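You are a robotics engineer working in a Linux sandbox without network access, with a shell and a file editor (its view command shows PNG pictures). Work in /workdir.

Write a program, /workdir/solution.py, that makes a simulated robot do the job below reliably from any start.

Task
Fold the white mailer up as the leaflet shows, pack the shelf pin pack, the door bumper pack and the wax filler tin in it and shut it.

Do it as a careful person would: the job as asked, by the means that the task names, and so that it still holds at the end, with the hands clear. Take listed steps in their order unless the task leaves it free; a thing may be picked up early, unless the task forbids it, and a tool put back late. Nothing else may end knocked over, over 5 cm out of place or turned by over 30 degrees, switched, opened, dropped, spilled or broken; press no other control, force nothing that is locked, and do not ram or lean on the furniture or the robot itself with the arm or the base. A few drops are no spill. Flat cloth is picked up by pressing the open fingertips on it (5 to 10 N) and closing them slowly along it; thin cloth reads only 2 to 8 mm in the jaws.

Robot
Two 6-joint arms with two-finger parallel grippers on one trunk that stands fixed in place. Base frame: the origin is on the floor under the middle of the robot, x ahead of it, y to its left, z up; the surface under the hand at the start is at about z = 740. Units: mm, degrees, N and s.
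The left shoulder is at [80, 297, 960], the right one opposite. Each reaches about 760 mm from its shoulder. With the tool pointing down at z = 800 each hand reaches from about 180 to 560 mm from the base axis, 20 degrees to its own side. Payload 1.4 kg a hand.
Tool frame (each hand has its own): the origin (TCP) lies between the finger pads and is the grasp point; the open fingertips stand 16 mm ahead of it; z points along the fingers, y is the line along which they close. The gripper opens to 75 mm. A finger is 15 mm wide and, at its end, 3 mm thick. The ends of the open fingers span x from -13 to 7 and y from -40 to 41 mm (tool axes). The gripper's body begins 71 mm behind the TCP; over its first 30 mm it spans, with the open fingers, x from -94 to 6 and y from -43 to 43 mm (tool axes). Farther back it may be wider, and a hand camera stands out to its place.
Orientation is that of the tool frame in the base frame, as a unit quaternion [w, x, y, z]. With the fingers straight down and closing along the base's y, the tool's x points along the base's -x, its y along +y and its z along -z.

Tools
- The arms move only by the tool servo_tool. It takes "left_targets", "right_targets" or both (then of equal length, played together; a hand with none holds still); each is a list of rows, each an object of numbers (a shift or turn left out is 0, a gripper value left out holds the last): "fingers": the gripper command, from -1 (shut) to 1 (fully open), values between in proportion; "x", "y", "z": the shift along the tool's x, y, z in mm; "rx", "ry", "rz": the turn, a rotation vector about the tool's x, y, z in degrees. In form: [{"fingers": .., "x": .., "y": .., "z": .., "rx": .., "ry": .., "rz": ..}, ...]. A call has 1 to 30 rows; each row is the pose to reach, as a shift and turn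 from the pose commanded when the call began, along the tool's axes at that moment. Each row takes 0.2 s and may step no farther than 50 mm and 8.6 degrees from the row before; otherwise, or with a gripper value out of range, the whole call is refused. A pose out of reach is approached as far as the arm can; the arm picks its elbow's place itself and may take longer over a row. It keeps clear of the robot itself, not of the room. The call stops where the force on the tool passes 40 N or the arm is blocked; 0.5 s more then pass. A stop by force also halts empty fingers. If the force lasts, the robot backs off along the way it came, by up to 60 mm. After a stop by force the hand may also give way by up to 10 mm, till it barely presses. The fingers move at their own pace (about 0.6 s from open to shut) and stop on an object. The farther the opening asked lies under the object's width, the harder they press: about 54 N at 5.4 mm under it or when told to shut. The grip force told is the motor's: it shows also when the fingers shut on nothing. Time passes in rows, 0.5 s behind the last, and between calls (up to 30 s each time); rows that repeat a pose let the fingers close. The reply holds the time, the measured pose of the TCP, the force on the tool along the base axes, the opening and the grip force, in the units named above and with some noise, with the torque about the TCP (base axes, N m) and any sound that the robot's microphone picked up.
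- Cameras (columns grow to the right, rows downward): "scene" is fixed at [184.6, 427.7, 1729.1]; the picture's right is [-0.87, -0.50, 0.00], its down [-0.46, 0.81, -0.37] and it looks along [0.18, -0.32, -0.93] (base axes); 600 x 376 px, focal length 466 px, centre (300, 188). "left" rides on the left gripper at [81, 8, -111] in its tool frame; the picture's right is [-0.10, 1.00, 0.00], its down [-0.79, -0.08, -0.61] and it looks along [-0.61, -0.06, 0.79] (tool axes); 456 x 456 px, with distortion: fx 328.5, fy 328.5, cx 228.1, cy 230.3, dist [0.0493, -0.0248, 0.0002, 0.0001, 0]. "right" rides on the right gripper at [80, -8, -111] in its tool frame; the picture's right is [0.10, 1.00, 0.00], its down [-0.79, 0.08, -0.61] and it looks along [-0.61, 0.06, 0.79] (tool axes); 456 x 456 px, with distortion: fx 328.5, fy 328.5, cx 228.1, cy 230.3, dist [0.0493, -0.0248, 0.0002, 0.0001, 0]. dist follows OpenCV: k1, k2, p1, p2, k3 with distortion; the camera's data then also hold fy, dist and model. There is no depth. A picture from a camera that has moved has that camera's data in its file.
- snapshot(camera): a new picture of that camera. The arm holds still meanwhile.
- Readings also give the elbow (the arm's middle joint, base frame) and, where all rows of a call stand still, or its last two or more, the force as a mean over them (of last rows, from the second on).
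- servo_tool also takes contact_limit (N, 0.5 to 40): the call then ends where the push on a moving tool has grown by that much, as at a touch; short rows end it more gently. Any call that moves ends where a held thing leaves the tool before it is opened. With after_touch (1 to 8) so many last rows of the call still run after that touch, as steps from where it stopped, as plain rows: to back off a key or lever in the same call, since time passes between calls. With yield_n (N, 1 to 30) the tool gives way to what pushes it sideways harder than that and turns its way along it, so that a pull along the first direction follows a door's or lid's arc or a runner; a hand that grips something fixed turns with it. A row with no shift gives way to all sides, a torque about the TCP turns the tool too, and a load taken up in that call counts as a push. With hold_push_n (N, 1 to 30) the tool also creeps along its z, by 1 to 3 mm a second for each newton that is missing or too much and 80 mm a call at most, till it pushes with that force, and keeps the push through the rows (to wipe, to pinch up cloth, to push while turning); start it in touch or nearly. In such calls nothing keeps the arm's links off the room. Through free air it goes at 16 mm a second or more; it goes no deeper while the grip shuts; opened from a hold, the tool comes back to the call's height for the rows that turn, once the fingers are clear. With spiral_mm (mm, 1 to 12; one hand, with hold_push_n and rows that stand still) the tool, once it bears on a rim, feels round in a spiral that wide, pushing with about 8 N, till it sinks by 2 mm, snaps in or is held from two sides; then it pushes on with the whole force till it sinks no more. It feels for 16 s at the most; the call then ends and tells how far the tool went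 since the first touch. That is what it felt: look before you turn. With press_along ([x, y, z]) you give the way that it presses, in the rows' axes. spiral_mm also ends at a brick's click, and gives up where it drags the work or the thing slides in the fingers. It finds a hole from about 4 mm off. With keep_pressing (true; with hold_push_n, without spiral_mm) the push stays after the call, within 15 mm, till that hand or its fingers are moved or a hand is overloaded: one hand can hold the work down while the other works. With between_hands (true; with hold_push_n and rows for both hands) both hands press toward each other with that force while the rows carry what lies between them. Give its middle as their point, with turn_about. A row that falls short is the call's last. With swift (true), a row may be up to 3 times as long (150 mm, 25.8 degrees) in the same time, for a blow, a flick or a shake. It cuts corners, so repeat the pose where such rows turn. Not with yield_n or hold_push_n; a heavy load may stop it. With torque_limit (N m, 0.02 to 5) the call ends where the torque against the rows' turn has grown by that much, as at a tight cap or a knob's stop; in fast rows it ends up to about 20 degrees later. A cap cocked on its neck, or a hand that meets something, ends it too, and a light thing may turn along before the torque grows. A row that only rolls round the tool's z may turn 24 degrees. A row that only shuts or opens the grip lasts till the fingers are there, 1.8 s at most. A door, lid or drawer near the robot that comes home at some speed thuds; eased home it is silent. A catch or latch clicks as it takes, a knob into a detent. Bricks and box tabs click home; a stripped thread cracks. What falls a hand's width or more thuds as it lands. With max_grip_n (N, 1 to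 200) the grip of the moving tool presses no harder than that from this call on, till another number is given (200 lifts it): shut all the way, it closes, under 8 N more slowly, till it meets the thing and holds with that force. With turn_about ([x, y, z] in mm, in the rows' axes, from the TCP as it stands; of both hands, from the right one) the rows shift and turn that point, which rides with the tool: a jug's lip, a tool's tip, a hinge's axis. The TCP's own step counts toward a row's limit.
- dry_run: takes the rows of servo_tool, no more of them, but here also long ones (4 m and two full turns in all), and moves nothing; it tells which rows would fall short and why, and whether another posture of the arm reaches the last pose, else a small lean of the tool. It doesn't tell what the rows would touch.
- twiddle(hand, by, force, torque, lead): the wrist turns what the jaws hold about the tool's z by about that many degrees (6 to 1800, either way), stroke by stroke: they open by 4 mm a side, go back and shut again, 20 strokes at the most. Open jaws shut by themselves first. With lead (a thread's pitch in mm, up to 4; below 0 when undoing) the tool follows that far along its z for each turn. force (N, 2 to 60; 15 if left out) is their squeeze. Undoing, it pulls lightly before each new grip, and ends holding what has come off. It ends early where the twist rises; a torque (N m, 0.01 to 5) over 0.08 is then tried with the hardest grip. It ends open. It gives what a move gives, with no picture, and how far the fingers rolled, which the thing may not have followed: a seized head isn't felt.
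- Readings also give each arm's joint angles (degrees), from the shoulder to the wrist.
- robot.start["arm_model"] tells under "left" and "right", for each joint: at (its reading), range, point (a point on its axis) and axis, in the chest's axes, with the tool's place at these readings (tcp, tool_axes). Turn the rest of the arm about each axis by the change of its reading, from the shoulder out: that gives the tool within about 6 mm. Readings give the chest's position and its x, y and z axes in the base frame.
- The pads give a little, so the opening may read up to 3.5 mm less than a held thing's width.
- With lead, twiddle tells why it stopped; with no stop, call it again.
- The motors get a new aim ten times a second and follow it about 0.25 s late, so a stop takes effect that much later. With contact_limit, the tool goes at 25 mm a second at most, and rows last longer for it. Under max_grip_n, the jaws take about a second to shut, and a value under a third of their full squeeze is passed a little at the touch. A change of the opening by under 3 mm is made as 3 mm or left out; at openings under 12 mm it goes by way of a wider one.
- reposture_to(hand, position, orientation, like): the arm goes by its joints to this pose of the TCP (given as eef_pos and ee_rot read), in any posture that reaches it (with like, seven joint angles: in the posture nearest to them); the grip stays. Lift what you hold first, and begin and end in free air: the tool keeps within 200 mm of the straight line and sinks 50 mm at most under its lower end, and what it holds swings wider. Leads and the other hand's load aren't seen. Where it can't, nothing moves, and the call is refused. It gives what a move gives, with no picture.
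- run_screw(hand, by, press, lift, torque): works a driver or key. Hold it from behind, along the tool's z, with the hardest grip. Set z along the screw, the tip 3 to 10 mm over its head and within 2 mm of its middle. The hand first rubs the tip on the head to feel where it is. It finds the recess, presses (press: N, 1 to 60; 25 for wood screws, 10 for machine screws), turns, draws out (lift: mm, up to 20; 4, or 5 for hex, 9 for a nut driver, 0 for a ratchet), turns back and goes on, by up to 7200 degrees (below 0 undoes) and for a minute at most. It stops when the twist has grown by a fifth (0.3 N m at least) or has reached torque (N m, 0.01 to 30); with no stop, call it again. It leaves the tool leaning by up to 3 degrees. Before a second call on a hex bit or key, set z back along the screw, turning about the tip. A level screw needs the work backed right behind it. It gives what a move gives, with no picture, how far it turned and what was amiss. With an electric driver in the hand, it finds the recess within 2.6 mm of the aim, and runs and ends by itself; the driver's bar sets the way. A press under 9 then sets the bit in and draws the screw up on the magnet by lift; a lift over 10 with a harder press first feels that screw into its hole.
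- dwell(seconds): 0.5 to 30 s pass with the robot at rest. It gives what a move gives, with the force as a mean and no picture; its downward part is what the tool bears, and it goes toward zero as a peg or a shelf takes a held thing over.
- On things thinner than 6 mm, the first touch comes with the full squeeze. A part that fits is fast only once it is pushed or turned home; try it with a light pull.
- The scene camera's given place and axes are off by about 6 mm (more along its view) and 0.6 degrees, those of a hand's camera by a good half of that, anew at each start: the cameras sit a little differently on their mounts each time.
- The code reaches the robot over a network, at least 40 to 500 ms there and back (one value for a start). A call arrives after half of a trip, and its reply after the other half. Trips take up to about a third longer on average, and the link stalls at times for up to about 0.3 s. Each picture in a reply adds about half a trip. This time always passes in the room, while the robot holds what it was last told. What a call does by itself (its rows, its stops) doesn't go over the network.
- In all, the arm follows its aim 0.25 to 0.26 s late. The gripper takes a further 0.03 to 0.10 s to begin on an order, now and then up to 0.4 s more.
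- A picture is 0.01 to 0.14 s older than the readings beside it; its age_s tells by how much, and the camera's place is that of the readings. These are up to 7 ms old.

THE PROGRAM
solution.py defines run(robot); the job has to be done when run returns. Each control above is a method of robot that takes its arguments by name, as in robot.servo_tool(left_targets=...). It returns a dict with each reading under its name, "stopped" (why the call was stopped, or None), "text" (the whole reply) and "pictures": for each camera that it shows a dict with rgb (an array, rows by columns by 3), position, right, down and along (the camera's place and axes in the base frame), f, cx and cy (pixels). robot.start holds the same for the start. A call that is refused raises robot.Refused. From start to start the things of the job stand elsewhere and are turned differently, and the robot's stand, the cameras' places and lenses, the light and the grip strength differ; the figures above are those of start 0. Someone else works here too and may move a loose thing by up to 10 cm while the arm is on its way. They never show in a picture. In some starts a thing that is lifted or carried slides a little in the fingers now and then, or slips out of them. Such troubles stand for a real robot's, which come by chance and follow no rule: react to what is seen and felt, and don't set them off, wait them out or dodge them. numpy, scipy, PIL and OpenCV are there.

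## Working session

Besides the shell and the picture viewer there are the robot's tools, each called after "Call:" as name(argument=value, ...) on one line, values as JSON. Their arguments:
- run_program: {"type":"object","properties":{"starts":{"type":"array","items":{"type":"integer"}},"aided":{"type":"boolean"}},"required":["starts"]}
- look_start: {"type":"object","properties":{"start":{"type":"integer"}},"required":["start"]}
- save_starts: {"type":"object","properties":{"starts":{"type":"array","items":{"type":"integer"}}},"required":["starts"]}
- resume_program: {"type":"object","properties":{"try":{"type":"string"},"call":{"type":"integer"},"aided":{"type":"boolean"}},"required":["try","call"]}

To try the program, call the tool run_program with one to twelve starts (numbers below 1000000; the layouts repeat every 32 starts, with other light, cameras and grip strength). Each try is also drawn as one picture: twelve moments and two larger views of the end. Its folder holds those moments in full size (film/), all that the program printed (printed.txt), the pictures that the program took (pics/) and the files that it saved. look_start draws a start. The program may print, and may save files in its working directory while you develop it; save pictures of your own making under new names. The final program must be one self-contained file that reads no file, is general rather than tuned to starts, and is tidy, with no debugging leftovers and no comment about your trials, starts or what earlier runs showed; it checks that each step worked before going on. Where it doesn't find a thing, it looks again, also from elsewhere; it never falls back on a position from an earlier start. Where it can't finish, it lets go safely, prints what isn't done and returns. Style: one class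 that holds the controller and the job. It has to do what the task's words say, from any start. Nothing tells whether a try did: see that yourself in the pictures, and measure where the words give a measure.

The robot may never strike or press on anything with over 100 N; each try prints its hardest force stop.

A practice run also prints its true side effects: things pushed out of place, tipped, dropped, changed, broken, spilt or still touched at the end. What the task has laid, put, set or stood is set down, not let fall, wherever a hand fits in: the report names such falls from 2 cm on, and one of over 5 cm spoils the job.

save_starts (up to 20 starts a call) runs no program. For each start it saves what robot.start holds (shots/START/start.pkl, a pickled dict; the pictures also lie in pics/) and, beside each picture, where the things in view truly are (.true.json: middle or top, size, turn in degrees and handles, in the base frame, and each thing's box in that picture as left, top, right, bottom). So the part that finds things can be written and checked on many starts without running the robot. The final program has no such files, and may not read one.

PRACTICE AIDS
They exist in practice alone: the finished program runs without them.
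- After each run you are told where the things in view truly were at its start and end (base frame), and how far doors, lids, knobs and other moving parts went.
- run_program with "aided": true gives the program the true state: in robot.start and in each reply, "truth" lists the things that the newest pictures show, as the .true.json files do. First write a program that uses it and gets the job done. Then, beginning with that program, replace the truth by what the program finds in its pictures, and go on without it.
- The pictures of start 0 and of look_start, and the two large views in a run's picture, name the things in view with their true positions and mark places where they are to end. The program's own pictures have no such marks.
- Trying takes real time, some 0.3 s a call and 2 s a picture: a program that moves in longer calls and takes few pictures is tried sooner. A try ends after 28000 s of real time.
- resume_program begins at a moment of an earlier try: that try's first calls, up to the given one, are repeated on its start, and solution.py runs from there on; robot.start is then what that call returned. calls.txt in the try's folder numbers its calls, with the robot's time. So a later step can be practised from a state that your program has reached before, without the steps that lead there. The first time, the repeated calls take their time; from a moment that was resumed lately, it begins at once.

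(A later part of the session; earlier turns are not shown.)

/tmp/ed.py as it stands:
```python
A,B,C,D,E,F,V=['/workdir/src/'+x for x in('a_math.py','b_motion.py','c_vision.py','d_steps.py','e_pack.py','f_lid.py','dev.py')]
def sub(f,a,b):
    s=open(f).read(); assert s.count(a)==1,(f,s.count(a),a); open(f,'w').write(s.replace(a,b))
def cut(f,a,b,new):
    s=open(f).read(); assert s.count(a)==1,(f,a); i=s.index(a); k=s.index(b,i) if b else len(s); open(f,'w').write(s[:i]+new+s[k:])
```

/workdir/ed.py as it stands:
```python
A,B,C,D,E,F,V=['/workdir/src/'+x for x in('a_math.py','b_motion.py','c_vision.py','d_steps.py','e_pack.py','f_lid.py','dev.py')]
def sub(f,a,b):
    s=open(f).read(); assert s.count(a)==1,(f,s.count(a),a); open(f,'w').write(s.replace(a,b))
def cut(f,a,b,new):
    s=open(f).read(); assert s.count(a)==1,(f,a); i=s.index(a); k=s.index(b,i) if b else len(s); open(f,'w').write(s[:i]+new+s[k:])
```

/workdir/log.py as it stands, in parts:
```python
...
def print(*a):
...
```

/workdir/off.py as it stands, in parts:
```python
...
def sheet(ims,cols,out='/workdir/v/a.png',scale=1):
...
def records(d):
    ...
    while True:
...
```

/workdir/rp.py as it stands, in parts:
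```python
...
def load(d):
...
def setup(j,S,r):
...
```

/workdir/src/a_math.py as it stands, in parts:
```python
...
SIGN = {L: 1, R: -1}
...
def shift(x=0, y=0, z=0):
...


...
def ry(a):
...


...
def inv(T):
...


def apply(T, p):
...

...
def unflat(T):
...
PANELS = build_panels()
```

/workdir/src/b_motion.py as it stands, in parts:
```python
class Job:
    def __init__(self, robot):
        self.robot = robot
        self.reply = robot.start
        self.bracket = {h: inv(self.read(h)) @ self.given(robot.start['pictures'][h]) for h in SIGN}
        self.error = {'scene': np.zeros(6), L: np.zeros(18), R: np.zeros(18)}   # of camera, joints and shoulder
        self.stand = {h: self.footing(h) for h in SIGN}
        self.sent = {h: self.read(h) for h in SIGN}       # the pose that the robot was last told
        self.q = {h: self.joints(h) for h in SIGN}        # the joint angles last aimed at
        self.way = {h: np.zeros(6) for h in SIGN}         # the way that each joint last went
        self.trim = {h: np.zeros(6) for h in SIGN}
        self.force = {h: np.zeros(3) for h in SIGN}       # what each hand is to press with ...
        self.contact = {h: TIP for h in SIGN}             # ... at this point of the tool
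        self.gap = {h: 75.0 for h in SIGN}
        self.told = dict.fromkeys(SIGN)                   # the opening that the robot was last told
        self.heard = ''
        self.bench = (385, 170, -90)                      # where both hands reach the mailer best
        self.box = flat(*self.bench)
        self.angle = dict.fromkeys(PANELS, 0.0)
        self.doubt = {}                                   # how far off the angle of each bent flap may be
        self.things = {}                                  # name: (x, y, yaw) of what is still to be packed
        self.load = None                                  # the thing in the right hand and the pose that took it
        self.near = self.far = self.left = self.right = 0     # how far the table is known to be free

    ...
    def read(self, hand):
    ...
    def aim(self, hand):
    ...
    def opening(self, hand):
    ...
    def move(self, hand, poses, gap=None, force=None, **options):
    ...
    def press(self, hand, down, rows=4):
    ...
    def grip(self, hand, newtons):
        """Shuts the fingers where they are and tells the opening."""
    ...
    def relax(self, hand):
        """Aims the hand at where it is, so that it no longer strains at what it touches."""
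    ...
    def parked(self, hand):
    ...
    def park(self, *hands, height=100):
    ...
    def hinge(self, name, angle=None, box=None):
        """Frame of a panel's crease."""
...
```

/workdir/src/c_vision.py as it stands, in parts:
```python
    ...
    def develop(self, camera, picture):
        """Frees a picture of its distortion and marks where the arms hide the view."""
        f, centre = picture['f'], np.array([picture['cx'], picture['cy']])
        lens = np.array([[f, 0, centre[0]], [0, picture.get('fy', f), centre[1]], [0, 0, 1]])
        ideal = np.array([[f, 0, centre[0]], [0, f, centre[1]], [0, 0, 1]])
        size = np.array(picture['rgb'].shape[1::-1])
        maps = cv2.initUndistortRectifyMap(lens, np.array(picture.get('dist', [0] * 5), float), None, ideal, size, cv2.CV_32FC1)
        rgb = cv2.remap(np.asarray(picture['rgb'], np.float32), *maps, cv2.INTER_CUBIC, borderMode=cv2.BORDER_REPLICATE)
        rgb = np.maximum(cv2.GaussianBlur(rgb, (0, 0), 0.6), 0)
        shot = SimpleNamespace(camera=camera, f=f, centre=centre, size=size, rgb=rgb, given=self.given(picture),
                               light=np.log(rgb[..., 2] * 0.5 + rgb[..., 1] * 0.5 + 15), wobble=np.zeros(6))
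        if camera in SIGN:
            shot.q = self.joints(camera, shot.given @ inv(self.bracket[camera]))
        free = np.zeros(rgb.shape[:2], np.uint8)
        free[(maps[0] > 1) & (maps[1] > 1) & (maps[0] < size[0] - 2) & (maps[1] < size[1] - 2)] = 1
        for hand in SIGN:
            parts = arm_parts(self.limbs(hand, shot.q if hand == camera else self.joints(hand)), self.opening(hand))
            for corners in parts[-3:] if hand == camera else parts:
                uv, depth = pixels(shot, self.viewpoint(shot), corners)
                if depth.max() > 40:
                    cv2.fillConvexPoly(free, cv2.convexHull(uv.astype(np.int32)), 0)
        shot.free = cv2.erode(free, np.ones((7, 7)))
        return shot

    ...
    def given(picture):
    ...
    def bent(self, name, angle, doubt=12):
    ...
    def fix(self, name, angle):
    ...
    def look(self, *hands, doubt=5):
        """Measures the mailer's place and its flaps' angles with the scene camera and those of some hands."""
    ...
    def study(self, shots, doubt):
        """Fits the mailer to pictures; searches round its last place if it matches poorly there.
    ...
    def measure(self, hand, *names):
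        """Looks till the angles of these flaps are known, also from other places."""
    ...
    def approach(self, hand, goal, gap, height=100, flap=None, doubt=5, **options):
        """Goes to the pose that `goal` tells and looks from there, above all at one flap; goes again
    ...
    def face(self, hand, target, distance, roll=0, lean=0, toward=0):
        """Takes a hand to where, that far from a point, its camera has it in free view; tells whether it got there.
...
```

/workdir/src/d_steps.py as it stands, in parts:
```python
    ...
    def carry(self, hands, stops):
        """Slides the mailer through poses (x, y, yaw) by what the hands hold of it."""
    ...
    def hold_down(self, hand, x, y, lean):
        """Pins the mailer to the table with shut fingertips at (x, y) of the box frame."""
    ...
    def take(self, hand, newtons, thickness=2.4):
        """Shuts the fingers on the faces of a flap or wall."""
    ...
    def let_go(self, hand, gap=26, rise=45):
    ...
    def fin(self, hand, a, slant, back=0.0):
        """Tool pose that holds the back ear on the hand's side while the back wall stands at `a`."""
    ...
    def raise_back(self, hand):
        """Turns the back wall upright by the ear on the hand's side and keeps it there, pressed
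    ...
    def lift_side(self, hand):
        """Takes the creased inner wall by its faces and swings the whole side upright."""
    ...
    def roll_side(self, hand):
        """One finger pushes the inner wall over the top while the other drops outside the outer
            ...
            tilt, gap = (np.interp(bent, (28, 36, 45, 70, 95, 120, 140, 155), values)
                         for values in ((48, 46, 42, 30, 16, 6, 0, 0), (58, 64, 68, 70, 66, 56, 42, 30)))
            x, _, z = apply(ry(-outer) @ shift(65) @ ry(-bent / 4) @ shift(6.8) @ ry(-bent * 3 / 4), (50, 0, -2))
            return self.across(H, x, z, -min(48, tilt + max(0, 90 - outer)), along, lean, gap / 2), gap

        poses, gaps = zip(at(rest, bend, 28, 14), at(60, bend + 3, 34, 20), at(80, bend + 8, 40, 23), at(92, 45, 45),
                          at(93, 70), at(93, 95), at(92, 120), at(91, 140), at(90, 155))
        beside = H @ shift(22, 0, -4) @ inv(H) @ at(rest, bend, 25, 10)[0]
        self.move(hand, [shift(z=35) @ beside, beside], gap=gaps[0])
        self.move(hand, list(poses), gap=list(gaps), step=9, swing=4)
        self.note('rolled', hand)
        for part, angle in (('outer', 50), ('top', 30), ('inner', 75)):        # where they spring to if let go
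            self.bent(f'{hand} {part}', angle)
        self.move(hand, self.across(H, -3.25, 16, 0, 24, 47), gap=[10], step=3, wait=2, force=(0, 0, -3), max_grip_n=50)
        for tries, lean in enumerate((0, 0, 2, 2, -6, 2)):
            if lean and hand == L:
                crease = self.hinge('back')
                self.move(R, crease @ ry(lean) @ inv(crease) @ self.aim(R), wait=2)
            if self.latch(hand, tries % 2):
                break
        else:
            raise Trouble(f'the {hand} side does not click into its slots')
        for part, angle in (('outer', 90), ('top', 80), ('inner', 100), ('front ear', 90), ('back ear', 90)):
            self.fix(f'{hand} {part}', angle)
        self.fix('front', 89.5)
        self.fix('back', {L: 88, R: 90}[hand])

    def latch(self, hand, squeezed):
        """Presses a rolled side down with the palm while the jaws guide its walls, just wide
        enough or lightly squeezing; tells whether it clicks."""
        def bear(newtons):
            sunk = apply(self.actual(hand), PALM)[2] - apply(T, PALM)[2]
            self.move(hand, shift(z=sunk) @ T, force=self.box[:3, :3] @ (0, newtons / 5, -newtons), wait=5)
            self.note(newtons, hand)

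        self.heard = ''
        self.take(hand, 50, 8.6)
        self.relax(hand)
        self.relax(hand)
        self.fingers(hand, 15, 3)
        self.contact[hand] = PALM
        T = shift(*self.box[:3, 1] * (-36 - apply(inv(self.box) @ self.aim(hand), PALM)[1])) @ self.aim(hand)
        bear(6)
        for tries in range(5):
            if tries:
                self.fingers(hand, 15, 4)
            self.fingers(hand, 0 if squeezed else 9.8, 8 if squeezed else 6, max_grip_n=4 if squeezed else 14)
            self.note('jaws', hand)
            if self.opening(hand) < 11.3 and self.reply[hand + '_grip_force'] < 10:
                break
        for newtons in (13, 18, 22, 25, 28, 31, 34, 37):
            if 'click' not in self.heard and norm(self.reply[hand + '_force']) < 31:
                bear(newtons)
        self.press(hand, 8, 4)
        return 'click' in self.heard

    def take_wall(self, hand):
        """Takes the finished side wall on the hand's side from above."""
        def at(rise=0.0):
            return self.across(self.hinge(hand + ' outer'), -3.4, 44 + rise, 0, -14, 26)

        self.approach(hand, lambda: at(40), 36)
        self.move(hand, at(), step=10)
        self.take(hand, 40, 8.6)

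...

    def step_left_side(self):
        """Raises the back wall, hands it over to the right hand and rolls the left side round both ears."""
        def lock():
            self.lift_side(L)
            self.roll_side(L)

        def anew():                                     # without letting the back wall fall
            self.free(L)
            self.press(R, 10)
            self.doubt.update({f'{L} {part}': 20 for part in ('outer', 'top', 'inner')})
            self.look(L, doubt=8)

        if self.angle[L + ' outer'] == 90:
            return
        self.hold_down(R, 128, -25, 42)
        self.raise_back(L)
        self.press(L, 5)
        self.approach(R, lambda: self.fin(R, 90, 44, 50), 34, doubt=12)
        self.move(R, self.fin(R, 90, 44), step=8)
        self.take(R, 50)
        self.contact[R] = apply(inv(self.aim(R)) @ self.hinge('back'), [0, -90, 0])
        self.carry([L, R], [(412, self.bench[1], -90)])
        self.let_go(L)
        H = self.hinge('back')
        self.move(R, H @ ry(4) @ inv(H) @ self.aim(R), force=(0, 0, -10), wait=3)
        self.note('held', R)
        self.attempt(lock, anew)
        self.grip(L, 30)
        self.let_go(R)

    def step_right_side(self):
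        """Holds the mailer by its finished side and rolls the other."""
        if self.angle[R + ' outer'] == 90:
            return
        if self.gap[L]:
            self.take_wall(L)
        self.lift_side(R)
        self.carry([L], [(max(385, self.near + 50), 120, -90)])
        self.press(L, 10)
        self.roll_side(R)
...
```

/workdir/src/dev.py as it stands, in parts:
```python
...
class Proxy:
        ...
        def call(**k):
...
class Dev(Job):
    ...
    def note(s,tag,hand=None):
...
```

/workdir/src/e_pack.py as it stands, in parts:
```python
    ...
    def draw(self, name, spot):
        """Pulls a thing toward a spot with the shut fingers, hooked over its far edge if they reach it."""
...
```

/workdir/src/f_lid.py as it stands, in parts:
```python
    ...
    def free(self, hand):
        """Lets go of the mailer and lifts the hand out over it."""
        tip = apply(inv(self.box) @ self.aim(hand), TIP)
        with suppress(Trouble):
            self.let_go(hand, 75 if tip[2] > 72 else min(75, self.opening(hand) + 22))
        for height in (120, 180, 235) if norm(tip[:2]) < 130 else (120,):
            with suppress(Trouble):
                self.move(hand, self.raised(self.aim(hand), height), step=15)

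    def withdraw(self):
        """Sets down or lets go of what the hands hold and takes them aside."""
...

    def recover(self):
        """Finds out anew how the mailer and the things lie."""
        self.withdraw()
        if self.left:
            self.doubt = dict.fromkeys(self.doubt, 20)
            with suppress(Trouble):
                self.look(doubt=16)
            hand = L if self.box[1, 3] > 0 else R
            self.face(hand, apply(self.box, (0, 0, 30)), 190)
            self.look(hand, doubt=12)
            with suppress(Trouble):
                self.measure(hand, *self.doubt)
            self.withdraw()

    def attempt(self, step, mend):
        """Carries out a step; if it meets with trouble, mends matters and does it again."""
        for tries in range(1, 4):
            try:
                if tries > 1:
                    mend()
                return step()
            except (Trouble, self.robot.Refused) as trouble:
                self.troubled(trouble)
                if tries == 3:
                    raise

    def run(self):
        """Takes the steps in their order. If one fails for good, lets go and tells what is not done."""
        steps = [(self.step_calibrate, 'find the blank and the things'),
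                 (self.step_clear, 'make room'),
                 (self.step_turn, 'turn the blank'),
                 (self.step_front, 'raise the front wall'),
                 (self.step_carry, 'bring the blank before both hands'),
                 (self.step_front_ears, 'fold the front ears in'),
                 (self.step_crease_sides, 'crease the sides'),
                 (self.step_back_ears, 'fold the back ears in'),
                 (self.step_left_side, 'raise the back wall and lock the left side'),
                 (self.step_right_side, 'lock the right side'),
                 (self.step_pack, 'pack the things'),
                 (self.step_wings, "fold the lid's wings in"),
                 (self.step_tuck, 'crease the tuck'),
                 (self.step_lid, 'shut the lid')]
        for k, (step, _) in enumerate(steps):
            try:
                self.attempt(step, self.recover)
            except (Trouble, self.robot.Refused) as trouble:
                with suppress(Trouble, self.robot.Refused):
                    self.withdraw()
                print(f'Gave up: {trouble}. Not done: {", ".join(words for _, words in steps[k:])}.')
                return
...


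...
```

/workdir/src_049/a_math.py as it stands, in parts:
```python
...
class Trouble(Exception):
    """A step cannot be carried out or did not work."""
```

```bash
cd /workdir; sed -n '/== tuck/,/TROUBLE/p' runs/063_start200/log.txt | cut -c1-150; sed -n '/== tuck/,/(18/p' runs/063_start205/log.txt | cut -c1-150; grep -h "(18, 140\|(18, 135" runs/05[5-8]*/log.txt | sed 's/.*36) l //; s/.*35) l //' | cut -c1-80 | awk '{print}' | head -40
```

```text
== tuck [713] t=1155
[717] look step_tuck 0.69 lt=80(+5~0) 
[719] gripped l [6 65 222] e[6 -1 -2] F[-1 0 1] g2.3/37
[720] over l [7 47 189] e[7 -7 -3] F[-2 -3 4] g2.3/36 back:88 lid:-4 tuck:82
[727] look step_tuck 0.61 e[ 3.1  1.3 -0.8] tuck=46(+4~8) lt=80(+5~0)  B(373,32,-92,0) back:91 lid:1 tuck:42
== lid [728] t=1183
[732] (10, 54, np.float64(-19.984698577944087), 14) l [1 27 205] e[1 -1 1] F[0 3 2] g42.3/0 back:89 tuck:76
[733] (18, 140, 36) l [2 60 183] e[2 38 36] F[-4 -2 13] g26.1/1 back:88 lid:-8 tuck:105
  [733] TROUBLE a finger is caught on the edge of the lid @ lower_lid:1809 step_lid:1830
== tuck [717] t=1299
[721] look step_tuck 0.72 rt=80(+4~0) ri=100(-3~0) 
[723] gripped l [3 68 221] e[3 1 -3] F[-1 -2 -1] g2.2/33
[724] over l [3 51 189] e[3 -3 -3] F[-1 -2 3] g2.2/34 back:87 lid:-8 tuck:86
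[731] look step_tuck 0.66 tuck=44(-2~2) rt=80(+4~0) ri=100(-3~0)  back:90 lid:1 tuck:46
== lid [732] t=1330
[737] (10, np.float64(51.93117335383298), np.float64(-20.964659422255615), 14) l [1 32 210] e[1 2 6] F[1 3 2] g41.1/0 back:91 lid:6 tuck:52
  [738] !! stopped in row 18 (left hand): the held thing left the tool; the comma 
[739] (18, 140, 36) l [2 23 161] e[2 1 14] F[0 1 7] g26.6/2 lid:12 tuck:121
[3 28 160] e[3 5 12] F[-1 1 6] g26.0/2 lid:11 tuck:129
[3 28 162] e[3 5 14] F[0 0 7] g25.6/2 lid:10 tuck:129
[3 29 159] e[3 5 11] F[0 -1 4] g27.0/1 lid:11 tuck:129
[1 30 163] e[1 6 15] F[0 0 6] g25.8/3 lid:10 tuck:123
[4 29 157] e[4 6 9] F[-2 -3 5] g26.8/2 back:91 lid:10 tuck:129
[5 28 158] e[5 6 10] F[1 0 5] g26.6/2 back:91 lid:11 tuck:132
[5 26 165] e[5 2 17] F[-1 -2 5] g26.9/2 lid:13 tuck:115
[1 27 156] e[1 5 9] F[1 2 6] g25.5/2 lid:12 tuck:135
[3 29 159] e[3 5 11] F[0 0 6] g26.4/1 lid:11 tuck:129
[2 30 161] e[2 7 13] F[0 0 6] g25.5/2 B(371,35,-94,0) tuck:133
[0 26 160] e[0 2 12] F[-1 -2 4] g25.3/1 lid:11 tuck:130
[6 14 146] e[6 6 7] F[-1 -3 3] g27.0/1 B(366,20,-92,0) lid:20 tuck:139
[1 25 158] e[1 2 10] F[0 0 6] g25.9/1 lid:12 tuck:128
[6 28 160] e[6 4 12] F[-3 -3 5] g25.4/4 back:91 lid:12 tuck:124
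[2 35 152] e[2 12 5] F[1 -1 6] g25.5/2 B(375,35,-95,0) back:91 tuck:142
[1 27 161] e[1 5 13] F[0 1 6] g25.3/1 lid:12 tuck:125
[2 30 164] e[2 7 15] F[0 2 8] g25.1/2 lid:10 tuck:129
[3 24 160] e[3 0 12] F[-1 -2 6] g25.2/4 lid:14 tuck:124
[2 6 145] e[2 1 8] F[0 -1 6] g25.8/2 lid:28 tuck:132
[7 28 159] e[7 5 11] F[-1 -4 4] g25.4/2 lid:10 tuck:136
[6 31 156] e[6 7 8] F[-1 -3 2] g25.4/1 lid:8 tuck:140
[1 24 160] e[1 1 11] F[-2 -4 4] g27.0/2 back:91 lid:12 tuck:123
[2 26 161] e[2 2 13] F[0 0 6] g26.7/1 lid:12 tuck:121
[4 9 149] e[4 0 9] F[-2 -4 4] g26.0/1 lid:24 tuck:128
[4 31 159] e[4 7 11] F[0 0 6] g25.1/3 lid:9 tuck:134
[1 27 162] e[1 3 15] F[-1 -2 6] g26.6/0 back:91 lid:10 tuck:121
[3 28 164] e[3 4 16] F[0 -1 7] g27.1/2 lid:11 tuck:116
[1 25 162] e[1 2 14] F[-1 -2 8] g26.8/1 tuck:123 lid:12
[2 25 159] e[2 1 11] F[-1 -1 6] g25.8/2 lid:13 tuck:129
[3 33 158] e[3 9 10] F[1 2 5] g25.3/1 lid:10 tuck:135
[4 27 157] e[4 4 9] F[-1 -3 6] g25.8/2 lid:12 tuck:129
[4 28 156] e[4 4 8] F[1 0 5] g26.7/2 lid:12 tuck:134
[3 27 162] e[3 4 14] F[-1 -1 6] g25.6/2 lid:13 tuck:120
[2 25 162] e[2 2 14] F[0 -1 5] g26.4/1 lid:11 tuck:128
[3 28 159] e[3 4 11] F[0 1 5] g25.3/2 back:91 lid:12 tuck:130
[2 25 161] e[2 1 13] F[0 -1 7] g27.2/1 back:91 lid:13 tuck:118
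```

```bash
cd /workdir; python3 - <<'E'
import glob,re
for f in sorted(glob.glob('runs/05[5-8]*/log.txt')+glob.glob('runs/063*/log.txt')):
    t=open(f).read()
    if '== lid' not in t: continue
    pre,post=t.split('== lid')[:2]
    last=lambda k,s:(re.findall(' '+k+r':(-?\d+)',s) or ['?'])[-1]
    m=re.search(r'\(10, [^\n]*',post); m2=re.search(r'\(18, 1[34][^\n]*',post); m3=re.search(r'\(36, 1[^\n]*',post)
    if not m or not m2: continue
    upto=lambda m:pre+post[:m.end()]
    print(f[5:8],f[14:-8],'w',last('rw',pre),last('lw',pre),'rest',last('lid',pre),last('tuck',pre),'|',last('lid',upto(m)),last('tuck',upto(m)),re.search(r'e\[[^\]]*\]',m[0])[0],'|',last('lid',upto(m2)),last('tuck',upto(m2)),'|',last('lid',upto(m3)) if m3 else '')
E
```

```text
055 140 w 90 90 rest 1 45 | 7 50 e[4 3 4] | 11 129 | 24
055 143 w 90 90 rest 1 44 | 7 50 e[4 4 6] | 10 129 | 23
055 144 w 90 90 rest 1 41 | 7 48 e[3 7 5] | 11 129 | 23
055 146 w 89 89 rest 1 43 | 6 49 e[3 4 7] | 10 123 | 25
055 147 w 89 90 rest 1 44 | 6 48 e[4 7 4] | 10 129 | 21
055 151 w 90 90 rest 1 44 | 6 49 e[5 6 4] | 11 132 | 23
055 153 w 88 89 rest 1 43 | 8 51 e[4 3 6] | 13 115 | 29
055 155 w 90 89 rest 1 45 | 8 50 e[1 4 4] | 12 135 | 25
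055 157 w 89 90 rest 1 44 | 7 51 e[3 6 3] | 11 129 | 24
055 159 w 90 90 rest 1 44 | 8 50 e[3 4 3] | 8 133 | 23
056 156 w 90 88 rest 1 43 | 6 49 e[0 5 5] | 11 130 | 26
056 158 w 90 90 rest 1 44 | 6 49 e[1 3 4] | 12 128 | 25
056 160 w 89 90 rest 1 43 | 6 49 e[4 5 5] | 12 124 | 27
056 161 w 90 89 rest 1 44 | 8 54 e[3 11 4] | 8 142 | 20
056 162 w 90 89 rest 1 44 | 6 48 e[2 4 5] | 12 125 | 26
056 164 w 89 90 rest 1 43 | 7 49 e[3 5 6] | 10 129 | 24
056 167 w 89 89 rest 1 43 | 8 51 e[2 2 4] | 14 124 | 31
056 168 w 90 88 rest 1 42 | 8 47 e[6 5 6] | 10 136 | 22
056 170 w 90 90 rest 1 43 | 6 47 e[5 6 6] | 8 140 | 21
056 173 w 91 90 rest 1 44 | 6 49 e[1 4 5] | 12 123 | 26
056 180 w 89 90 rest 1 43 | 6 48 e[2 3 4] | 12 121 | 27
056 184 w 89 90 rest 1 44 | 7 51 e[3 5 4] | 9 134 | 23
058 1011 w 90 90 rest 1 44 | 6 49 e[2 2 5] | 10 121 | 28
058 186 w 90 90 rest 1 41 | 7 48 e[4 6 6] | 11 116 | 28
058 187 w 90 89 rest 1 42 | 8 50 e[2 3 5] | 12 123 | 27
058 188 w 89 88 rest 1 44 | 8 52 e[2 2 3] | 13 129 | 27
058 189 w 90 90 rest 1 42 | 7 52 e[3 7 4] | 10 135 | 22
058 190 w 89 89 rest 1 46 | 7 52 e[3 4 2] | 12 129 | 26
058 191 w 90 90 rest 1 42 | 8 49 e[4 5 4] | 12 134 | 25
058 192 w 90 90 rest 1 43 | 7 50 e[3 4 6] | 13 120 | 28
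058 193 w 91 89 rest 1 44 | 6 50 e[2 4 7] | 11 128 | 25
058 194 w 90 89 rest 1 44 | 6 48 e[3 6 6] | 12 130 | 25
058 195 w 89 90 rest 1 43 | 6 48 e[2 2 4] | 13 118 | 27
063 198 w 90 54 rest -1 45 | 7 49 e[-1 4 7] | 10 134 | 15
063 200 w 90 90 rest 1 42 | 1 76 e[1 -1 1] | -8 105 | 22
063 203 w 89 89 rest 1 44 | 6 49 e[3 2 7] | 13 118 | 26
063 205 w 90 89 rest 1 46 | 6 52 e[1 2 6] | 12 121 | 29
063 206 w 90 90 rest 1 45 | 8 52 e[3 5 4] | 12 133 | 28
063 207 w 90 89 rest 1 41 | 7 48 e[3 5 6] | 11 128 | 24
```

```bash
cd /workdir; cat rp.py; cat > shw.py <<'E'
# shw.py DIR call,call.. [scale] : raw recorded pictures
from off import *
rec=records(sys.argv[1]); want=[int(c) for c in sys.argv[2].split(',')]; ims=[]
for r in rec:
    if r['kind']=='shot' and r['id'][0] in want:
        im=cv2.imdecode(r['p']['rgb'],1)[...,::-1].copy()
        if r['cam']=='scene' and r['B']:
            p=r['p']; C=Job.given(p); uv=apply(inv(C),[*r['B'][:2],800]); uv=uv[:2]/uv[2]*p['f']+(p['cx'],p['cy']); im=cv2.resize(cv2.getRectSubPix(im,(228,228),tuple(map(float,uv))),None,fx=2,fy=2,interpolation=cv2.INTER_CUBIC)
        cv2.putText(im,str(r['id']),(3,14),0,.5,(0,255,255),1); ims.append(im)
sheet(ims,min(4,len(ims)),scale=float(sys.argv[3]) if len(sys.argv)>3 else .8)
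E
python3 shw.py 063_start200 725,726,727,734,735,736
```

```text
# replay recorded looks:  rp.py dir... [-dCALL,CALL draws]
from off import *
def short(n): return ''.join(w[0] for w in n.split()) if ' ' in n else n
def load(d):
    j=start(0)[0]; rec=records(d); return j,{r['id']:r for r in rec if r['kind']=='shot'},[r for r in rec if r['kind']=='study'],[r for r in rec if r['kind']=='sight']
def setup(j,S,r):
    j.error={k:v.copy() for k,v in r['error'].items()}; j.stand={h:j.footing(h) for h in SIGN}; j.box=r['box']; j.angle=dict(r['angle']); j.doubt=dict(r.get('doubt',{}))
    return [reshot(j,S[i]) for i in r['ids']]
def replay(j,S,r,verbose=True):
    shots=setup(j,S,r); o=''; bad=False
    try: j.study(shots,r['arg'])
    except Trouble: o='LOST'; bad=True
    e=unflat(j.box)-r['B'][:3]-r['bias']; e[2]=wrap(e[2])
    if abs(e).max()>3.2: o+=f' e{e}'; bad=True
    for k in r['doubt']:
        d=j.angle[k]-r['truth'].get(k,np.nan)
        if abs(d)>max(3,j.doubt[k]) or (r['doubt'][k]>4 and j.doubt[k]>4 and k in r['truth']): o+=f' {short(k)}={j.angle[k]:.0f}({d:+.0f}~{j.doubt[k]:.0f})'; bad=True
    if bad and verbose: print(r['ids'][-1][0],r['who'],o)
    return shots,bad
if __name__=='__main__':
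    dr=[int(c) for a in sys.argv if a[:2]=='-d' for c in a[2:].split(',')]; ims=[]
    for d in [a for a in sys.argv[1:] if a[0]!='-']:
        j,S,T,_=load(d); print('#',d)
        for r in T:
            if r['bias'] is None or (dr and r['ids'][-1][0] not in dr) or not r['doubt']: continue
            shots,bad=replay(j,S,r)
            if dr: ims+=[draw(j,s,1,f'{s.id}') for s in shots[::-1]]
    if ims: sheet(ims,4,scale=.8 if len(ims)>2 else 1)
```

View /workdir/v/a.png

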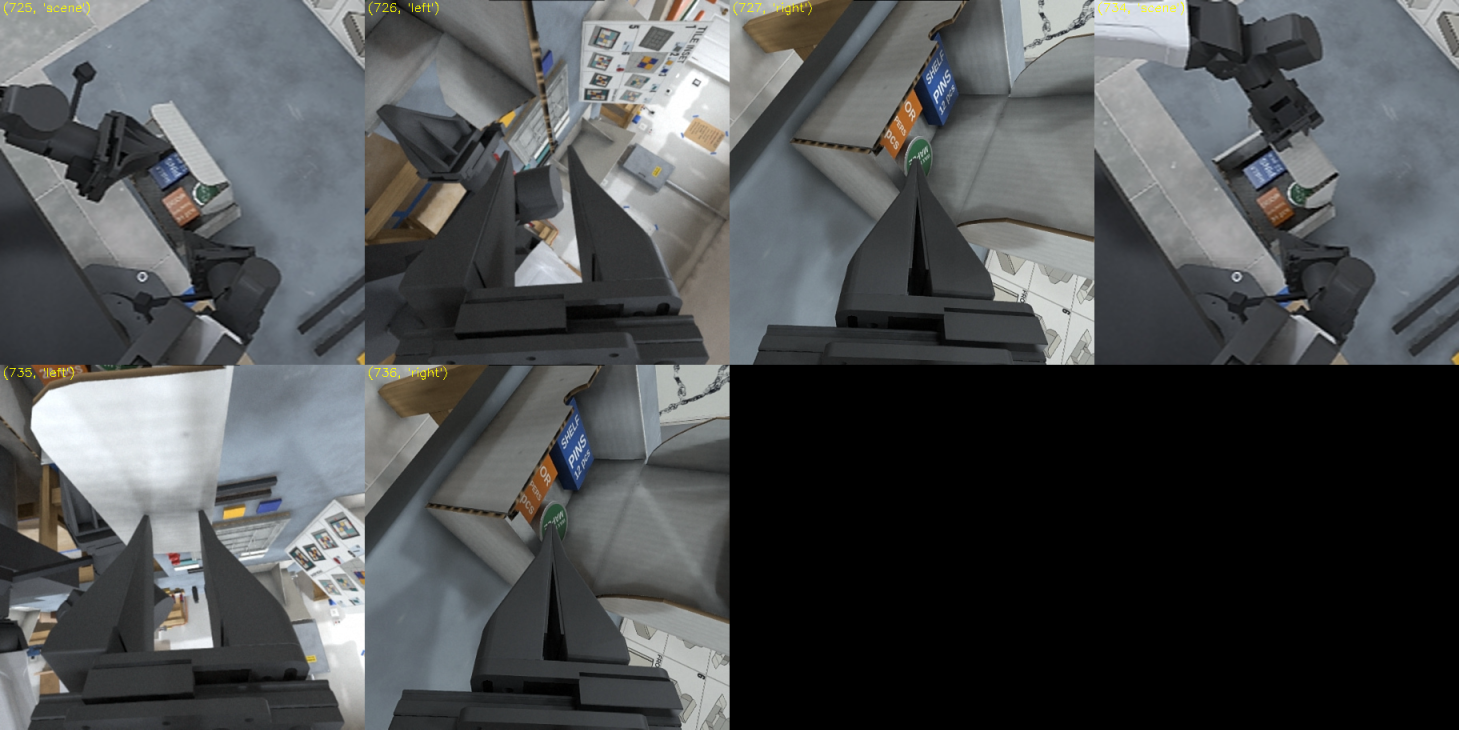

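```bash
cd /workdir; sed -n '/== right_side/,$p' runs/063_start199/log.txt | cut -c1-150 | head -32; echo; sed -n '/== left_side/,/== right_side/p' runs/063_start198/log.txt | cut -c1-150 | sed -n '/lifted/,$p' | head -40
```

```text
== right_side [376] t=727
[380] look lift_side 0.82 ri=27(+2~2) lt=80(-5~0) li=100(+4~0)  rfe:88
[382] gripped r [194 -4 21] e[-1 -4 -1] F[0 0 2] g2.4/31 ri:32
[383] lifted (96, 30) r [112 -3 104] e[16 -3 -5] F[7 -2 -1] g2.4/30 ro:66 rt:4 ri:30
[391] look roll_side 0.59 ro=36(+0~6)? ri=27(+0~6) rbe=91(+4~2) lt=80(-5~0) li=100(+4~0)  B(388,127,-90,0) lid:-2 ro:34 rt:1 ri:27
[394] rolled r [78 24 31] e[-3 0 4] F[-2 0 2] g29.7/1 ro:90 rt:10 ri:139 rfe:90
  [394] TROUBLE injected rolled @ note:2042 roll_side:1319 step_right_side:1487
[397] then l [-88 31 13] e[-1 -2 -1] F[0 0 16] g8.7/33
[397] then r [78 24 31] e[-3 0 4] F[-2 0 2] g29.7/1
[414] look recover 0.75 lid=1(+0~2)? tuck=-2(+0~2)? ro=52(+0~2)? rt=2(+0~20)? ri=27(+0~20)? rfe=94(+0~20)? rbe=91(+0~20)?  B(373,128,-96,0) lid:-1 ro:
[417] look recover 0.85 rt=2(+0~20)? ri=27(-57~20) rfe=89(+1~2) rbe=87(+0~2)? lt=80(-4~0) li=100(+4~0) 
[419] look recover 0.85 rt=2(+0~20)? ri=27(-57~20) lt=80(-4~0) li=100(+4~0) 
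[422] look recover 0.78 ro=46(-5~2) rt=2(+1~20) ri=27(-57~20) 
[425] look recover 0.81 rt=2(+1~20) ri=27(-57~20) 
[428] look recover 0.82 rt=2(+1~20) ri=27(-57~20) lt=80(-4~0) 
[431] look recover 0.90 rt=2(+1~20) ri=27(-57~20) lt=80(-4~0) 
[443] look take_wall 0.68 rt=2(+0~20)? ri=27(-57~20) lt=80(-4~0) li=100(+4~0) 
[445] gripped l [-89 -23 39] e[1 -9 -7] F[-1 0 2] g9.0/37
[448] look lift_side 0.75 rt=2(+1~20) ri=27(-57~20) lt=80(-3~0) li=100(+3~0) 
[452] look roll_side 0.70 rt=2(+1~20) ri=27(-57~20) lt=80(-3~0)  B(387,125,-90,0)
[454] rolled r [71 49 66] e[-10 25 39] F[0 0 11] g31.8/1 rt:4 ri:115
  [456] TROUBLE the right hand has not got hold of the card @ take:1119 latch:1345 roll_side:1327 step_right_side:1487
[459] then l [-88 -27 37] e[1 -9 -8] F[0 2 12] g9.0/37 rbe:92 rfe:92
[459] then r [72 53 61] e[-18 29 43] F[1 0 13] g0.0/44
[476] look recover 0.90 e[ 2.7  1.8 -0.1] lid=1(+0~2)? tuck=-1(+0~2)? ro=47(+0~2)? rt=30(+0~20)? ri=75(+0~20)? rfe=89(+0~20)? rbe=89(+0~20)?  B(367,11
[479] look recover 0.87 rt=30(+0~20)? ri=75(-10~20) rfe=92(+1~2) rbe=88(+0~2)? 
[481] look recover 0.86 rt=30(+0~20)? ri=75(-10~20) 
[484] look recover 0.92 rt=30(+29~20) ri=75(-10~20)  rt:1
[487] look recover 0.79 e[ 0.8  2.4 -0.1] rt=30(+29~20) ri=75(-10~20) 
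[490] look recover 0.81 rt=30(+29~20) ri=75(-10~20) 
[493] look recover 0.89 rt=30(+29~20) ri=75(-10~20) 
[505] look take_wall 0.72 rt=30(+29~20) ri=75(-10~20) 

[391] lifted (104, 24) l [-96 -1 106] e[-5 -1 -2] F[-3 -1 -1] g2.3/29 lo:78 li:25 ro:1
[397] look roll_side 0.69 e[ 2.7 -2.1 -0.2] lo=41(+0~2)? li=28(+0~6)  lo:41 li:28
[399] rolled l [-81 30 33] e[0 6 6] F[1 1 4] g30.1/1 lfe:90 lo:90 lt:11 li:138
  [399] TROUBLE injected rolled @ note:2042 roll_side:1319 lock:1452
[402] then l [-81 30 33] e[0 6 6] F[1 1 4] g30.1/1
[402] then r [88 33 30] e[1 -1 -3] F[0 -1 11] g2.2/55
[410] look anew 0.58 e[ 2.2 -1.   0.4] lo=47(+0~2)? lt=2(+0~20)? li=28(-45~20) lfe=92(+3~2)  lo:49 lt:1 li:73
[413] look lift_side 0.73 e[3.1 1.6 0.2] lt=2(+1~20) li=28(-45~20) lfe=92(+3~2) 
[415] look roll_side 0.75 e[2.8 1.8 0.2] lt=2(+1~20) li=28(-45~20) 
[417] rolled l [-90 60 64] e[-9 36 36] F[0 -1 8] g31.1/0 lt:5 li:114
  [419] TROUBLE the left hand has not got hold of the card @ take:1119 latch:1345 roll_side:1327 lock:1452
[422] then l [-84 66 65] e[6 42 48] F[2 -5 15] g0.0/38 B(415,204,-91,0) lo:42 back:86 lbe:83 lw:-3 lid:-9 rbe:89
[422] then r [91 32 31] e[1 -1 -3] F[1 -1 11] g2.2/55
[431] look anew 0.80 lo=48(+0~2)? lt=30(+0~20)? li=75(+2~20)  lo:47 lt:2 li:73 lw:-1 lid:-1
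[434] look lift_side 0.78 e[ 2.6  1.  -0.6] lt=30(+28~20) li=75(+2~20) lfe=92(+3~2)  lo:49
[436] look roll_side 0.77 e[ 2.6  1.1 -0.6] lt=30(+28~20) li=75(+2~20) 
[438] rolled l [-79 28 32] e[2 4 5] F[2 1 2] g29.9/1 lo:90 lt:8 li:141
  [439] !! stopped in row 7 (left hand): the held thing left the tool; the comman 
[441] gripped l [-90 30 26] e[0 6 9] F[2 -5 12] g8.3/44 lt:58 li:122
[445] 6 l [-87 28 21] e[2 -5 -8] F[0 -3 7] g15.3/1 lt:50
  [446] !! stopped in row 2 (left hand): the held thing left the tool; the comman 
  [447] !! stopped in row 1 (left hand): the held thing left the tool; the comman 
[448] jaws l [-89 28 20] e[0 -4 -8] F[-1 0 1] g10.4/4 lt:56
  [449] !! stopped in row 4 (left hand): the held thing left the tool; the comman 
[450] 13 l [-90 30 19] e[-1 -2 -3] F[1 -5 16] g9.7/0 B(417,204,-91,0) lt:63 back:87 li:116
  [451] !!  click, click
[451] 18 l [-90 30 16] e[-1 -2 -3] F[2 -6 21] g9.5/0 lt:80 li:100
== right_side [456] t=724
```

```bash
cd /workdir; cat > t74.py <<'E'
from rp import *
for d,side,calls in (('063_start198',L,(410,413,415,431,434,436)),('063_start199',R,(414,417,419,422,448,452,476,479)),('063_start203',L,range(515,545)),('063_start205',L,range(440,470))):
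    j,S,T,_=load(d)
    for r in T:
        if r['ids'][-1][0] in calls:
            shots=setup(j,S,r); j.bent(side+' outer',48,20); j.bent(side+' top',15,2); j.bent(side+' inner',60,20)
            try: sh=j.study(shots,r['arg'])
            except Trouble: sh=0
            tr=S[r['ids'][-1]]['truth']
            print(d[-3:],r['ids'][-1],r['who'],'%.2f'%sh,[f"{j.angle[side+p]:.0f}~{j.doubt[side+p]}({tr[side+p]:.0f})" for p in (' outer',' top',' inner')])
E
python3 t74.py
```

```text
198 (410, 'left') anew 0.74 ['48~2(49)', '15~2(1)', '60~20(73)']
198 (413, 'left') lift_side 0.75 ['49~2(49)', '15~2(1)', '60~20(73)']
198 (415, 'left') roll_side 0.74 ['49~2(49)', '15~2(1)', '60~20(73)']
198 (431, 'left') anew 0.79 ['48~2(47)', '15~2(2)', '60~20(73)']
198 (434, 'left') lift_side 0.76 ['49~2(49)', '15~2(2)', '60~20(73)']
198 (436, 'left') roll_side 0.75 ['49~2(49)', '15~2(2)', '60~20(73)']
199 (414, 'scene') recover 0.91 ['51~2(51)', '15~2(1)', '60~20(85)']
199 (417, 'left') recover 0.85 ['52~2(51)', '15~2(1)', '60~20(85)']
199 (419, 'left') recover 0.85 ['52~2(51)', '15~2(1)', '60~20(85)']
199 (422, 'left') recover 0.83 ['51~2(51)', '15~2(1)', '60~20(85)']
199 (448, 'right') lift_side 0.59 ['55~2(51)', '18~2(1)', '60~20(85)']
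199 (452, 'right') roll_side 0.65 ['48~20(51)', '15~2(1)', '60~20(85)']
199 (476, 'scene') recover 0.91 ['48~2(49)', '15~2(5)', '60~20(85)']
199 (479, 'left') recover 0.87 ['49~2(49)', '15~2(5)', '60~20(85)']
203 (524, 'left') anew 0.61 ['48~20(86)', '15~2(33)', '60~20(73)']
203 (527, 'left') lift_side 0.67 ['48~20(52)', '15~2(33)', '60~20(73)']
203 (529, 'left') roll_side 0.67 ['48~20(52)', '15~2(33)', '60~20(73)']
205 (450, 'left') anew 0.70 ['55~2(52)', '15~2(33)', '60~20(73)']
205 (453, 'left') lift_side 0.82 ['55~2(52)', '18~2(33)', '60~20(73)']
205 (455, 'left') roll_side 0.82 ['55~2(52)', '18~2(33)', '60~20(73)']
```

```bash
cd /workdir; sed -n '/== tuck/,$p' runs/063_start198/log.txt | cut -c1-190 | head -36;  sed -n '/TROUBLE injected gripped/,$p' runs/063_start206/log.txt | sed -n '/== tuck/,$p' | cut -c1-170 | head -16
```

```text
== tuck [630] t=993
[634] look step_tuck 0.82 e[ 2.8 -1.9  0.4]  B(370,30,-93,0)
[636] gripped l [3 66 218] e[3 -3 -6] F[0 1 1] g2.3/34 tuck:-10
[637] over l [3 50 192] e[3 -3 0] F[-1 -1 3] g2.3/34 back:87 lid:-6 tuck:84
  [637] TROUBLE injected over @ note:2042 step_tuck:1747
[640] then l [3 50 192] e[3 -3 0] F[-1 -1 3] g2.3/34
[640] then r [71 -35 67] e[-2 -1 -2] F[0 0 10] g0.0/0
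[657] look recover 0.85 e[ 2.5  0.4 -0. ] lid=-1(+0~2)? tuck=45(+0~2)?  B(366,22,-93,0) back:89 lw:54 lid:-1 tuck:45
[660] look recover 0.73 e[ 2.4 -1.1  0.5] lw=89(+35~0) 
[662] look recover 0.73 e[ 2.4 -1.2  0.5] lw=89(+35~0) 
== lid [671] t=1049
[674] look pin 0.67 e[ 1.3  3.6 -0.4] 
[679] pinned r [79 -35 68] e[-1 -1 -1] F[0 1 10] g0.0/32
[685] (10, np.float64(52.06782765227138), np.float64(-20.900758273632594), 14) l [-1 36 212] e[-1 4 7] F[0 2 1] g40.0/0 back:91 lid:7 tuck:49
  [686] !! stopped in row 18 (left hand): the held thing left the tool; the comma 
[687] (18, 140, 36) l [1 33 159] e[1 9 11] F[-1 -3 5] g25.6/1 lid:10 tuck:134
[688] (36, 132, 36) l [1 22 150] e[1 24 18] F[0 5 3] g29.9/3 lt:82 lid:15 tuck:138
[691] (62, 128, 36) l [6 7 138] e[6 33 40] F[-2 2 9] g32.0/4 B(353,21,-91,0) lt:95 lid:24 tuck:157
[692] (74, 112, 36) l [8 7 134] e[8 42 56] F[-2 4 13] g42.8/7 lw:52
  [694] !! stopped in row 3 (left hand): the held thing left the tool; the comman 
  [695] !! stopped in row 4 (left hand): the arm was blocked (hand on something o 
  [695] TROUBLE stopped in row 4 (left hand): the arm was blocked (hand on something outside); the commanded pose is now the m @ close_in:570 lower_lid:1815 step_lid:1830
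[698] then l [16 6 155] e[0 0 0] F[-2 0 3] g40.3/2 B(349,17,-84,0) lw:54 lid:19 tuck:152
[698] then r [141 -29 100] e[0 0 0] F[0 0 0] g0.0/32
[713] look recover 0.47 e[ 12.9 -69.5   0.9] lid=-1(+0~20)? tuck=44(+0~20)?  B(356,69,-96,0) lt:94 lid:10 tuck:95
  [716] TROUBLE the mailer is not to be seen @ study:795 study:1988 look:776 recover:1886 rec:2052
[719] then l [-30 -56 196] e[7 -10 -15] F[-1 -1 -1] g75.1/0 back:90 li:86
[719] then r [508 -132 201] e[2 0 1] F[-1 0 0] g74.9/0
[729] look recover 0.47 e[ 12.9 -70.4   0.5] lid=-1(+0~20)? tuck=44(+0~20)? 
  [732] TROUBLE the mailer is not to be seen @ study:795 study:1988 look:776 recover:1886 rec:2052
[735] then l [-510 -378 221] e[-12 2 21] F[0 0 -1] g75.1/0
[735] then r [58 -52 203] e[-2 -1 -1] F[1 -1 -1] g74.9/0
  File study:795 < study:1988 < look:776 < recover:1886 < rec:2052 < attempt:1896 < run:2027
Trouble('the mailer is not to be seen')
== tuck [665] t=1210
[669] look step_tuck 0.81 lt=80(+4~0) 
[671] gripped l [4 65 223] e[4 0 -1] F[-1 -1 0] g2.2/34
  [671] TROUBLE injected gripped @ note:2042 take:1120 step_tuck:1745
[674] then l [4 65 223] e[4 0 -1] F[-1 -1 0] g2.2/34
[674] then r [76 -36 66] e[0 -1 -3] F[1 0 8] g0.0/5
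[691] look recover 0.81 lid=1(+0~2)? tuck=-1(+0~20)?  B(363,13,-94,0)
[694] look recover 0.77 tuck=-1(-1~20) lt=80(+4~0) 
[696] look recover 0.77 tuck=-1(-1~20) lt=80(+4~0) 
[699] look recover 0.83 tuck=-3(-2~2) lt=80(+4~0) 
[711] look pin 0.68 lt=80(+4~0) 
[716] pinned r [78 -37 65] e[-2 -3 -4] F[0 0 8] g0.0/32
[720] look step_tuck 0.77 
[722] gripped l [1 67 223] e[1 3 -1] F[-2 -1 0] g2.2/33 tuck:1
[723] over l [2 52 191] e[2 -2 -1] F[-2 -2 2] g2.2/34 back:87 lid:-8 tuck:86
[730] look step_tuck 0.56 tuck=46(+1~8)  back:91 lid:1 tuck:45
```

```bash
cd /workdir; python3 - <<'E'
from ed import *
# --- sides: one in-place retry for all steps in which the other hand holds the mailer
sub(D,"""        self.move(hand, [shift(z=35) @ beside, beside], gap=gaps[0])
        self.move(hand, list(poses), gap=list(gaps), step=9, swing=4)
        self.note('rolled', hand)
        for part, angle in (('outer', 50), ('top', 30), ('inner', 75)):        # where they spring to if let go
            self.bent(f'{hand} {part}', angle)
""","""        self.move(hand, [shift(z=35) @ beside, beside], gap=gaps[0])
        for part, angle in (('outer', 50), ('top', 30), ('inner', 75)):        # where they spring to if let go
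            self.bent(f'{hand} {part}', angle)
        self.move(hand, list(poses), gap=list(gaps), step=9, swing=4)
        self.note('rolled', hand)
""")
cut(D,"""            if self.latch(hand, tries % 2):
                break""","    def latch(self, hand, squeezed):","""            if self.latch(hand, tries % 2):
                return
        raise Trouble(f'the {hand} side does not click into its slots')

""")
sub(D,"""        self.heard = ''
        self.take(hand, 50, 8.6)""","""        self.take(hand, 50, 8.6)""")
sub(D,"""    def take_wall(self, hand):""","""    def lock_side(self, hand, lifted=lambda: None):
        \"\"\"Rolls a side round both ears till its tabs click into the floor.\"\"\"
        def lock():
            if 'click' not in self.heard:
                self.lift_side(hand)
                lifted()
                self.roll_side(hand)

        self.heard = ''
        self.persist(hand, lock, hand + ' outer')
        for part, angle in (('outer', 90), ('top', 80), ('inner', 100), ('front ear', 90), ('back ear', 90)):
            self.fix(f'{hand} {part}', angle)
        self.fix('front', 89.5)
        self.fix('back', {L: 88, R: 90}[hand])

    def take_wall(self, hand):""")
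cut(D,"    def step_left_side(self):",None,'''    def step_left_side(self):
        """Raises the back wall, hands it over to the right hand and rolls the left side."""
        def hand_over():
            self.press(L, 5)
            self.approach(R, lambda: self.fin(R, 90, 44, 50), 34, doubt=12)
            self.move(R, self.fin(R, 90, 44), step=8)
            self.take(R, 50)
            self.contact[R] = apply(inv(self.aim(R)) @ self.hinge('back'), [0, -90, 0])
            self.carry([L, R], [(412, self.bench[1], -90)])

        if self.angle[L + ' outer'] == 90:
            return
        self.hold_down(R, 128, -25, 42)
        self.persist(L, lambda: self.raise_back(L), 'back')
        self.persist(R, hand_over)
        self.let_go(L)
        H = self.hinge('back')
        self.move(R, H @ ry(4) @ inv(H) @ self.aim(R), force=(0, 0, -10), wait=3)
        self.note('held', R)
        self.lock_side(L)
        if self.gap[L] < 16:
            self.grip(L, 30)
        self.let_go(R)

    def step_right_side(self):
        """Holds the mailer by its finished side and rolls the other."""
        def bring():
            self.carry([L], [(max(385, self.near + 50), 120, -90)])
            self.press(L, 10)

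        if self.angle[R + ' outer'] == 90:
            return
        if self.gap[L]:
            self.take_wall(L)
        self.lock_side(R, bring)
        self.let_go(R, 24)
        self.let_go(L, 24)
        self.park(L)
''')
sub(F,"self.let_go(hand, 75 if tip[2] > 72 else min(75, self.opening(hand) + 22))","self.let_go(hand, 75 if self.opening(hand) > 16 else self.opening(hand) + 22)")
sub(F,"""        for hand in SIGN:
            if not self.parked(hand):
                self.free(hand)""","""        for hand in sorted(SIGN, key=self.opening, reverse=True):       # the one that holds the mailer down goes last
            if not self.parked(hand):
                self.free(hand)""")
sub(F,"""    def run(self):""","""    def persist(self, hand, step, *flaps):
        \"\"\"Attempts a step with one hand while the other goes on holding the mailer down.\"\"\"
        def anew():
            self.press(L if hand == R else R, 10)
            self.free(hand)
            self.doubt.update(dict.fromkeys(flaps, 20))
            with suppress(Trouble):
                self.measure(hand, *flaps)

        self.attempt(step, anew)

    def run(self):""")
E
grep -n "heard" src/*.py | cut -c1-140
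```

```text
src/b_motion.py:16:        self.heard = ''
src/b_motion.py:127:            self.heard += self.reply.get('heard', '')
src/b_motion.py:188:        self.heard += self.reply.get('heard', '')
src/d_steps.py:345:            if 'click' not in self.heard and norm(self.reply[hand + '_force']) < 31:
src/d_steps.py:348:        return 'click' in self.heard
src/d_steps.py:353:            if 'click' not in self.heard:
src/d_steps.py:358:        self.heard = ''
src/dev.py:23:            if r.get('stopped') or r.get('heard'): print(f'  [{s.n}] !!',(r.get('stopped') or '')[:70],r.get('heard',''))
```

```bash
cd /workdir; python3 - <<'E'
from ed import *
sub(D,"""        self.take(hand, 50, 8.6)
        self.relax(hand)""","""        self.heard = ''
        self.take(hand, 50, 8.6)
        self.relax(hand)""")
cut(F,"    def recover(self):","    def attempt(self","""    def recover(self):
        \"\"\"Finds out anew how the mailer and the things lie.\"\"\"
        self.withdraw()
        if self.left:
            loose = [name for name in PANELS if name in self.doubt or ('wing' in name and self.angle[name])]
            self.doubt = dict.fromkeys(loose, 20)
            with suppress(Trouble):
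                self.look(doubt=16)
            self.doubt = dict.fromkeys(loose, 20)       # one view alone may fit two angles
            hand = L if self.box[1, 3] > 0 else R
            self.face(hand, apply(self.box, (0, 0, 30)), 190)
            self.look(hand, doubt=12)
            for name in loose:
                with suppress(Trouble):
                    self.measure(hand, name) if self.doubt[name] > 4 else None
            self.withdraw()

""")
E
cat > t75.py <<'E'
from rp import *
d='063_start198'; j,S,T,_=load(d); ims=[]
for r in T:
    if r['ids'][-1][0] in (657,660,713,716):
        shots=setup(j,S,r); j.doubt.update({h+' wing':20 for h in SIGN})
        if r['ids'][-1][0]>700: j.bent('tuck',70,20); j.bent('lid',10,20)
        try: sh=j.study(shots,r['arg'])
        except Trouble: sh=0
        tr=S[r['ids'][-1]]['truth']
        print(r['ids'][-1],r['who'],'%.2f'%sh,unflat(j.box),r['B'],[f"{p} {j.angle[p]:.0f}~{j.doubt[p]}({tr[p]:.0f})" for p in j.doubt]); ims+=[draw(j,s) for s in shots]
sheet(ims,3,scale=.8)
E
python3 t75.py
```

```text
(657, 'scene') recover 0.84 [368.3  23.6 -93.1] (366.0, 22.0, -93.0, 0) ['lid -1~2(-1)', 'tuck 45~2(45)', 'left wing 89~20(54)', 'right wing 90~20(90)']
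(660, 'left') recover 0.81 [368.6  21.9 -92.6] (366.0, 22.0, -93.0, 0) ['lid -1~2(-1)', 'tuck 44~2(45)', 'left wing 55~2(54)', 'right wing 89~2(90)']
(713, 'scene') recover 0.82 [357.9  70.7 -95.3] (356.0, 69.0, -96.0, 0) ['lid 12~2(10)', 'tuck 70~20(95)', 'left wing 89~20(54)', 'right wing 90~20(90)']
(716, 'left') recover 0.00 [368.7   0.8 -95.1] (356.0, 69.0, -96.0, 0) ['lid 10~20(10)', 'tuck 70~20(95)', 'left wing 89~20(54)', 'right wing 90~20(90)']
```

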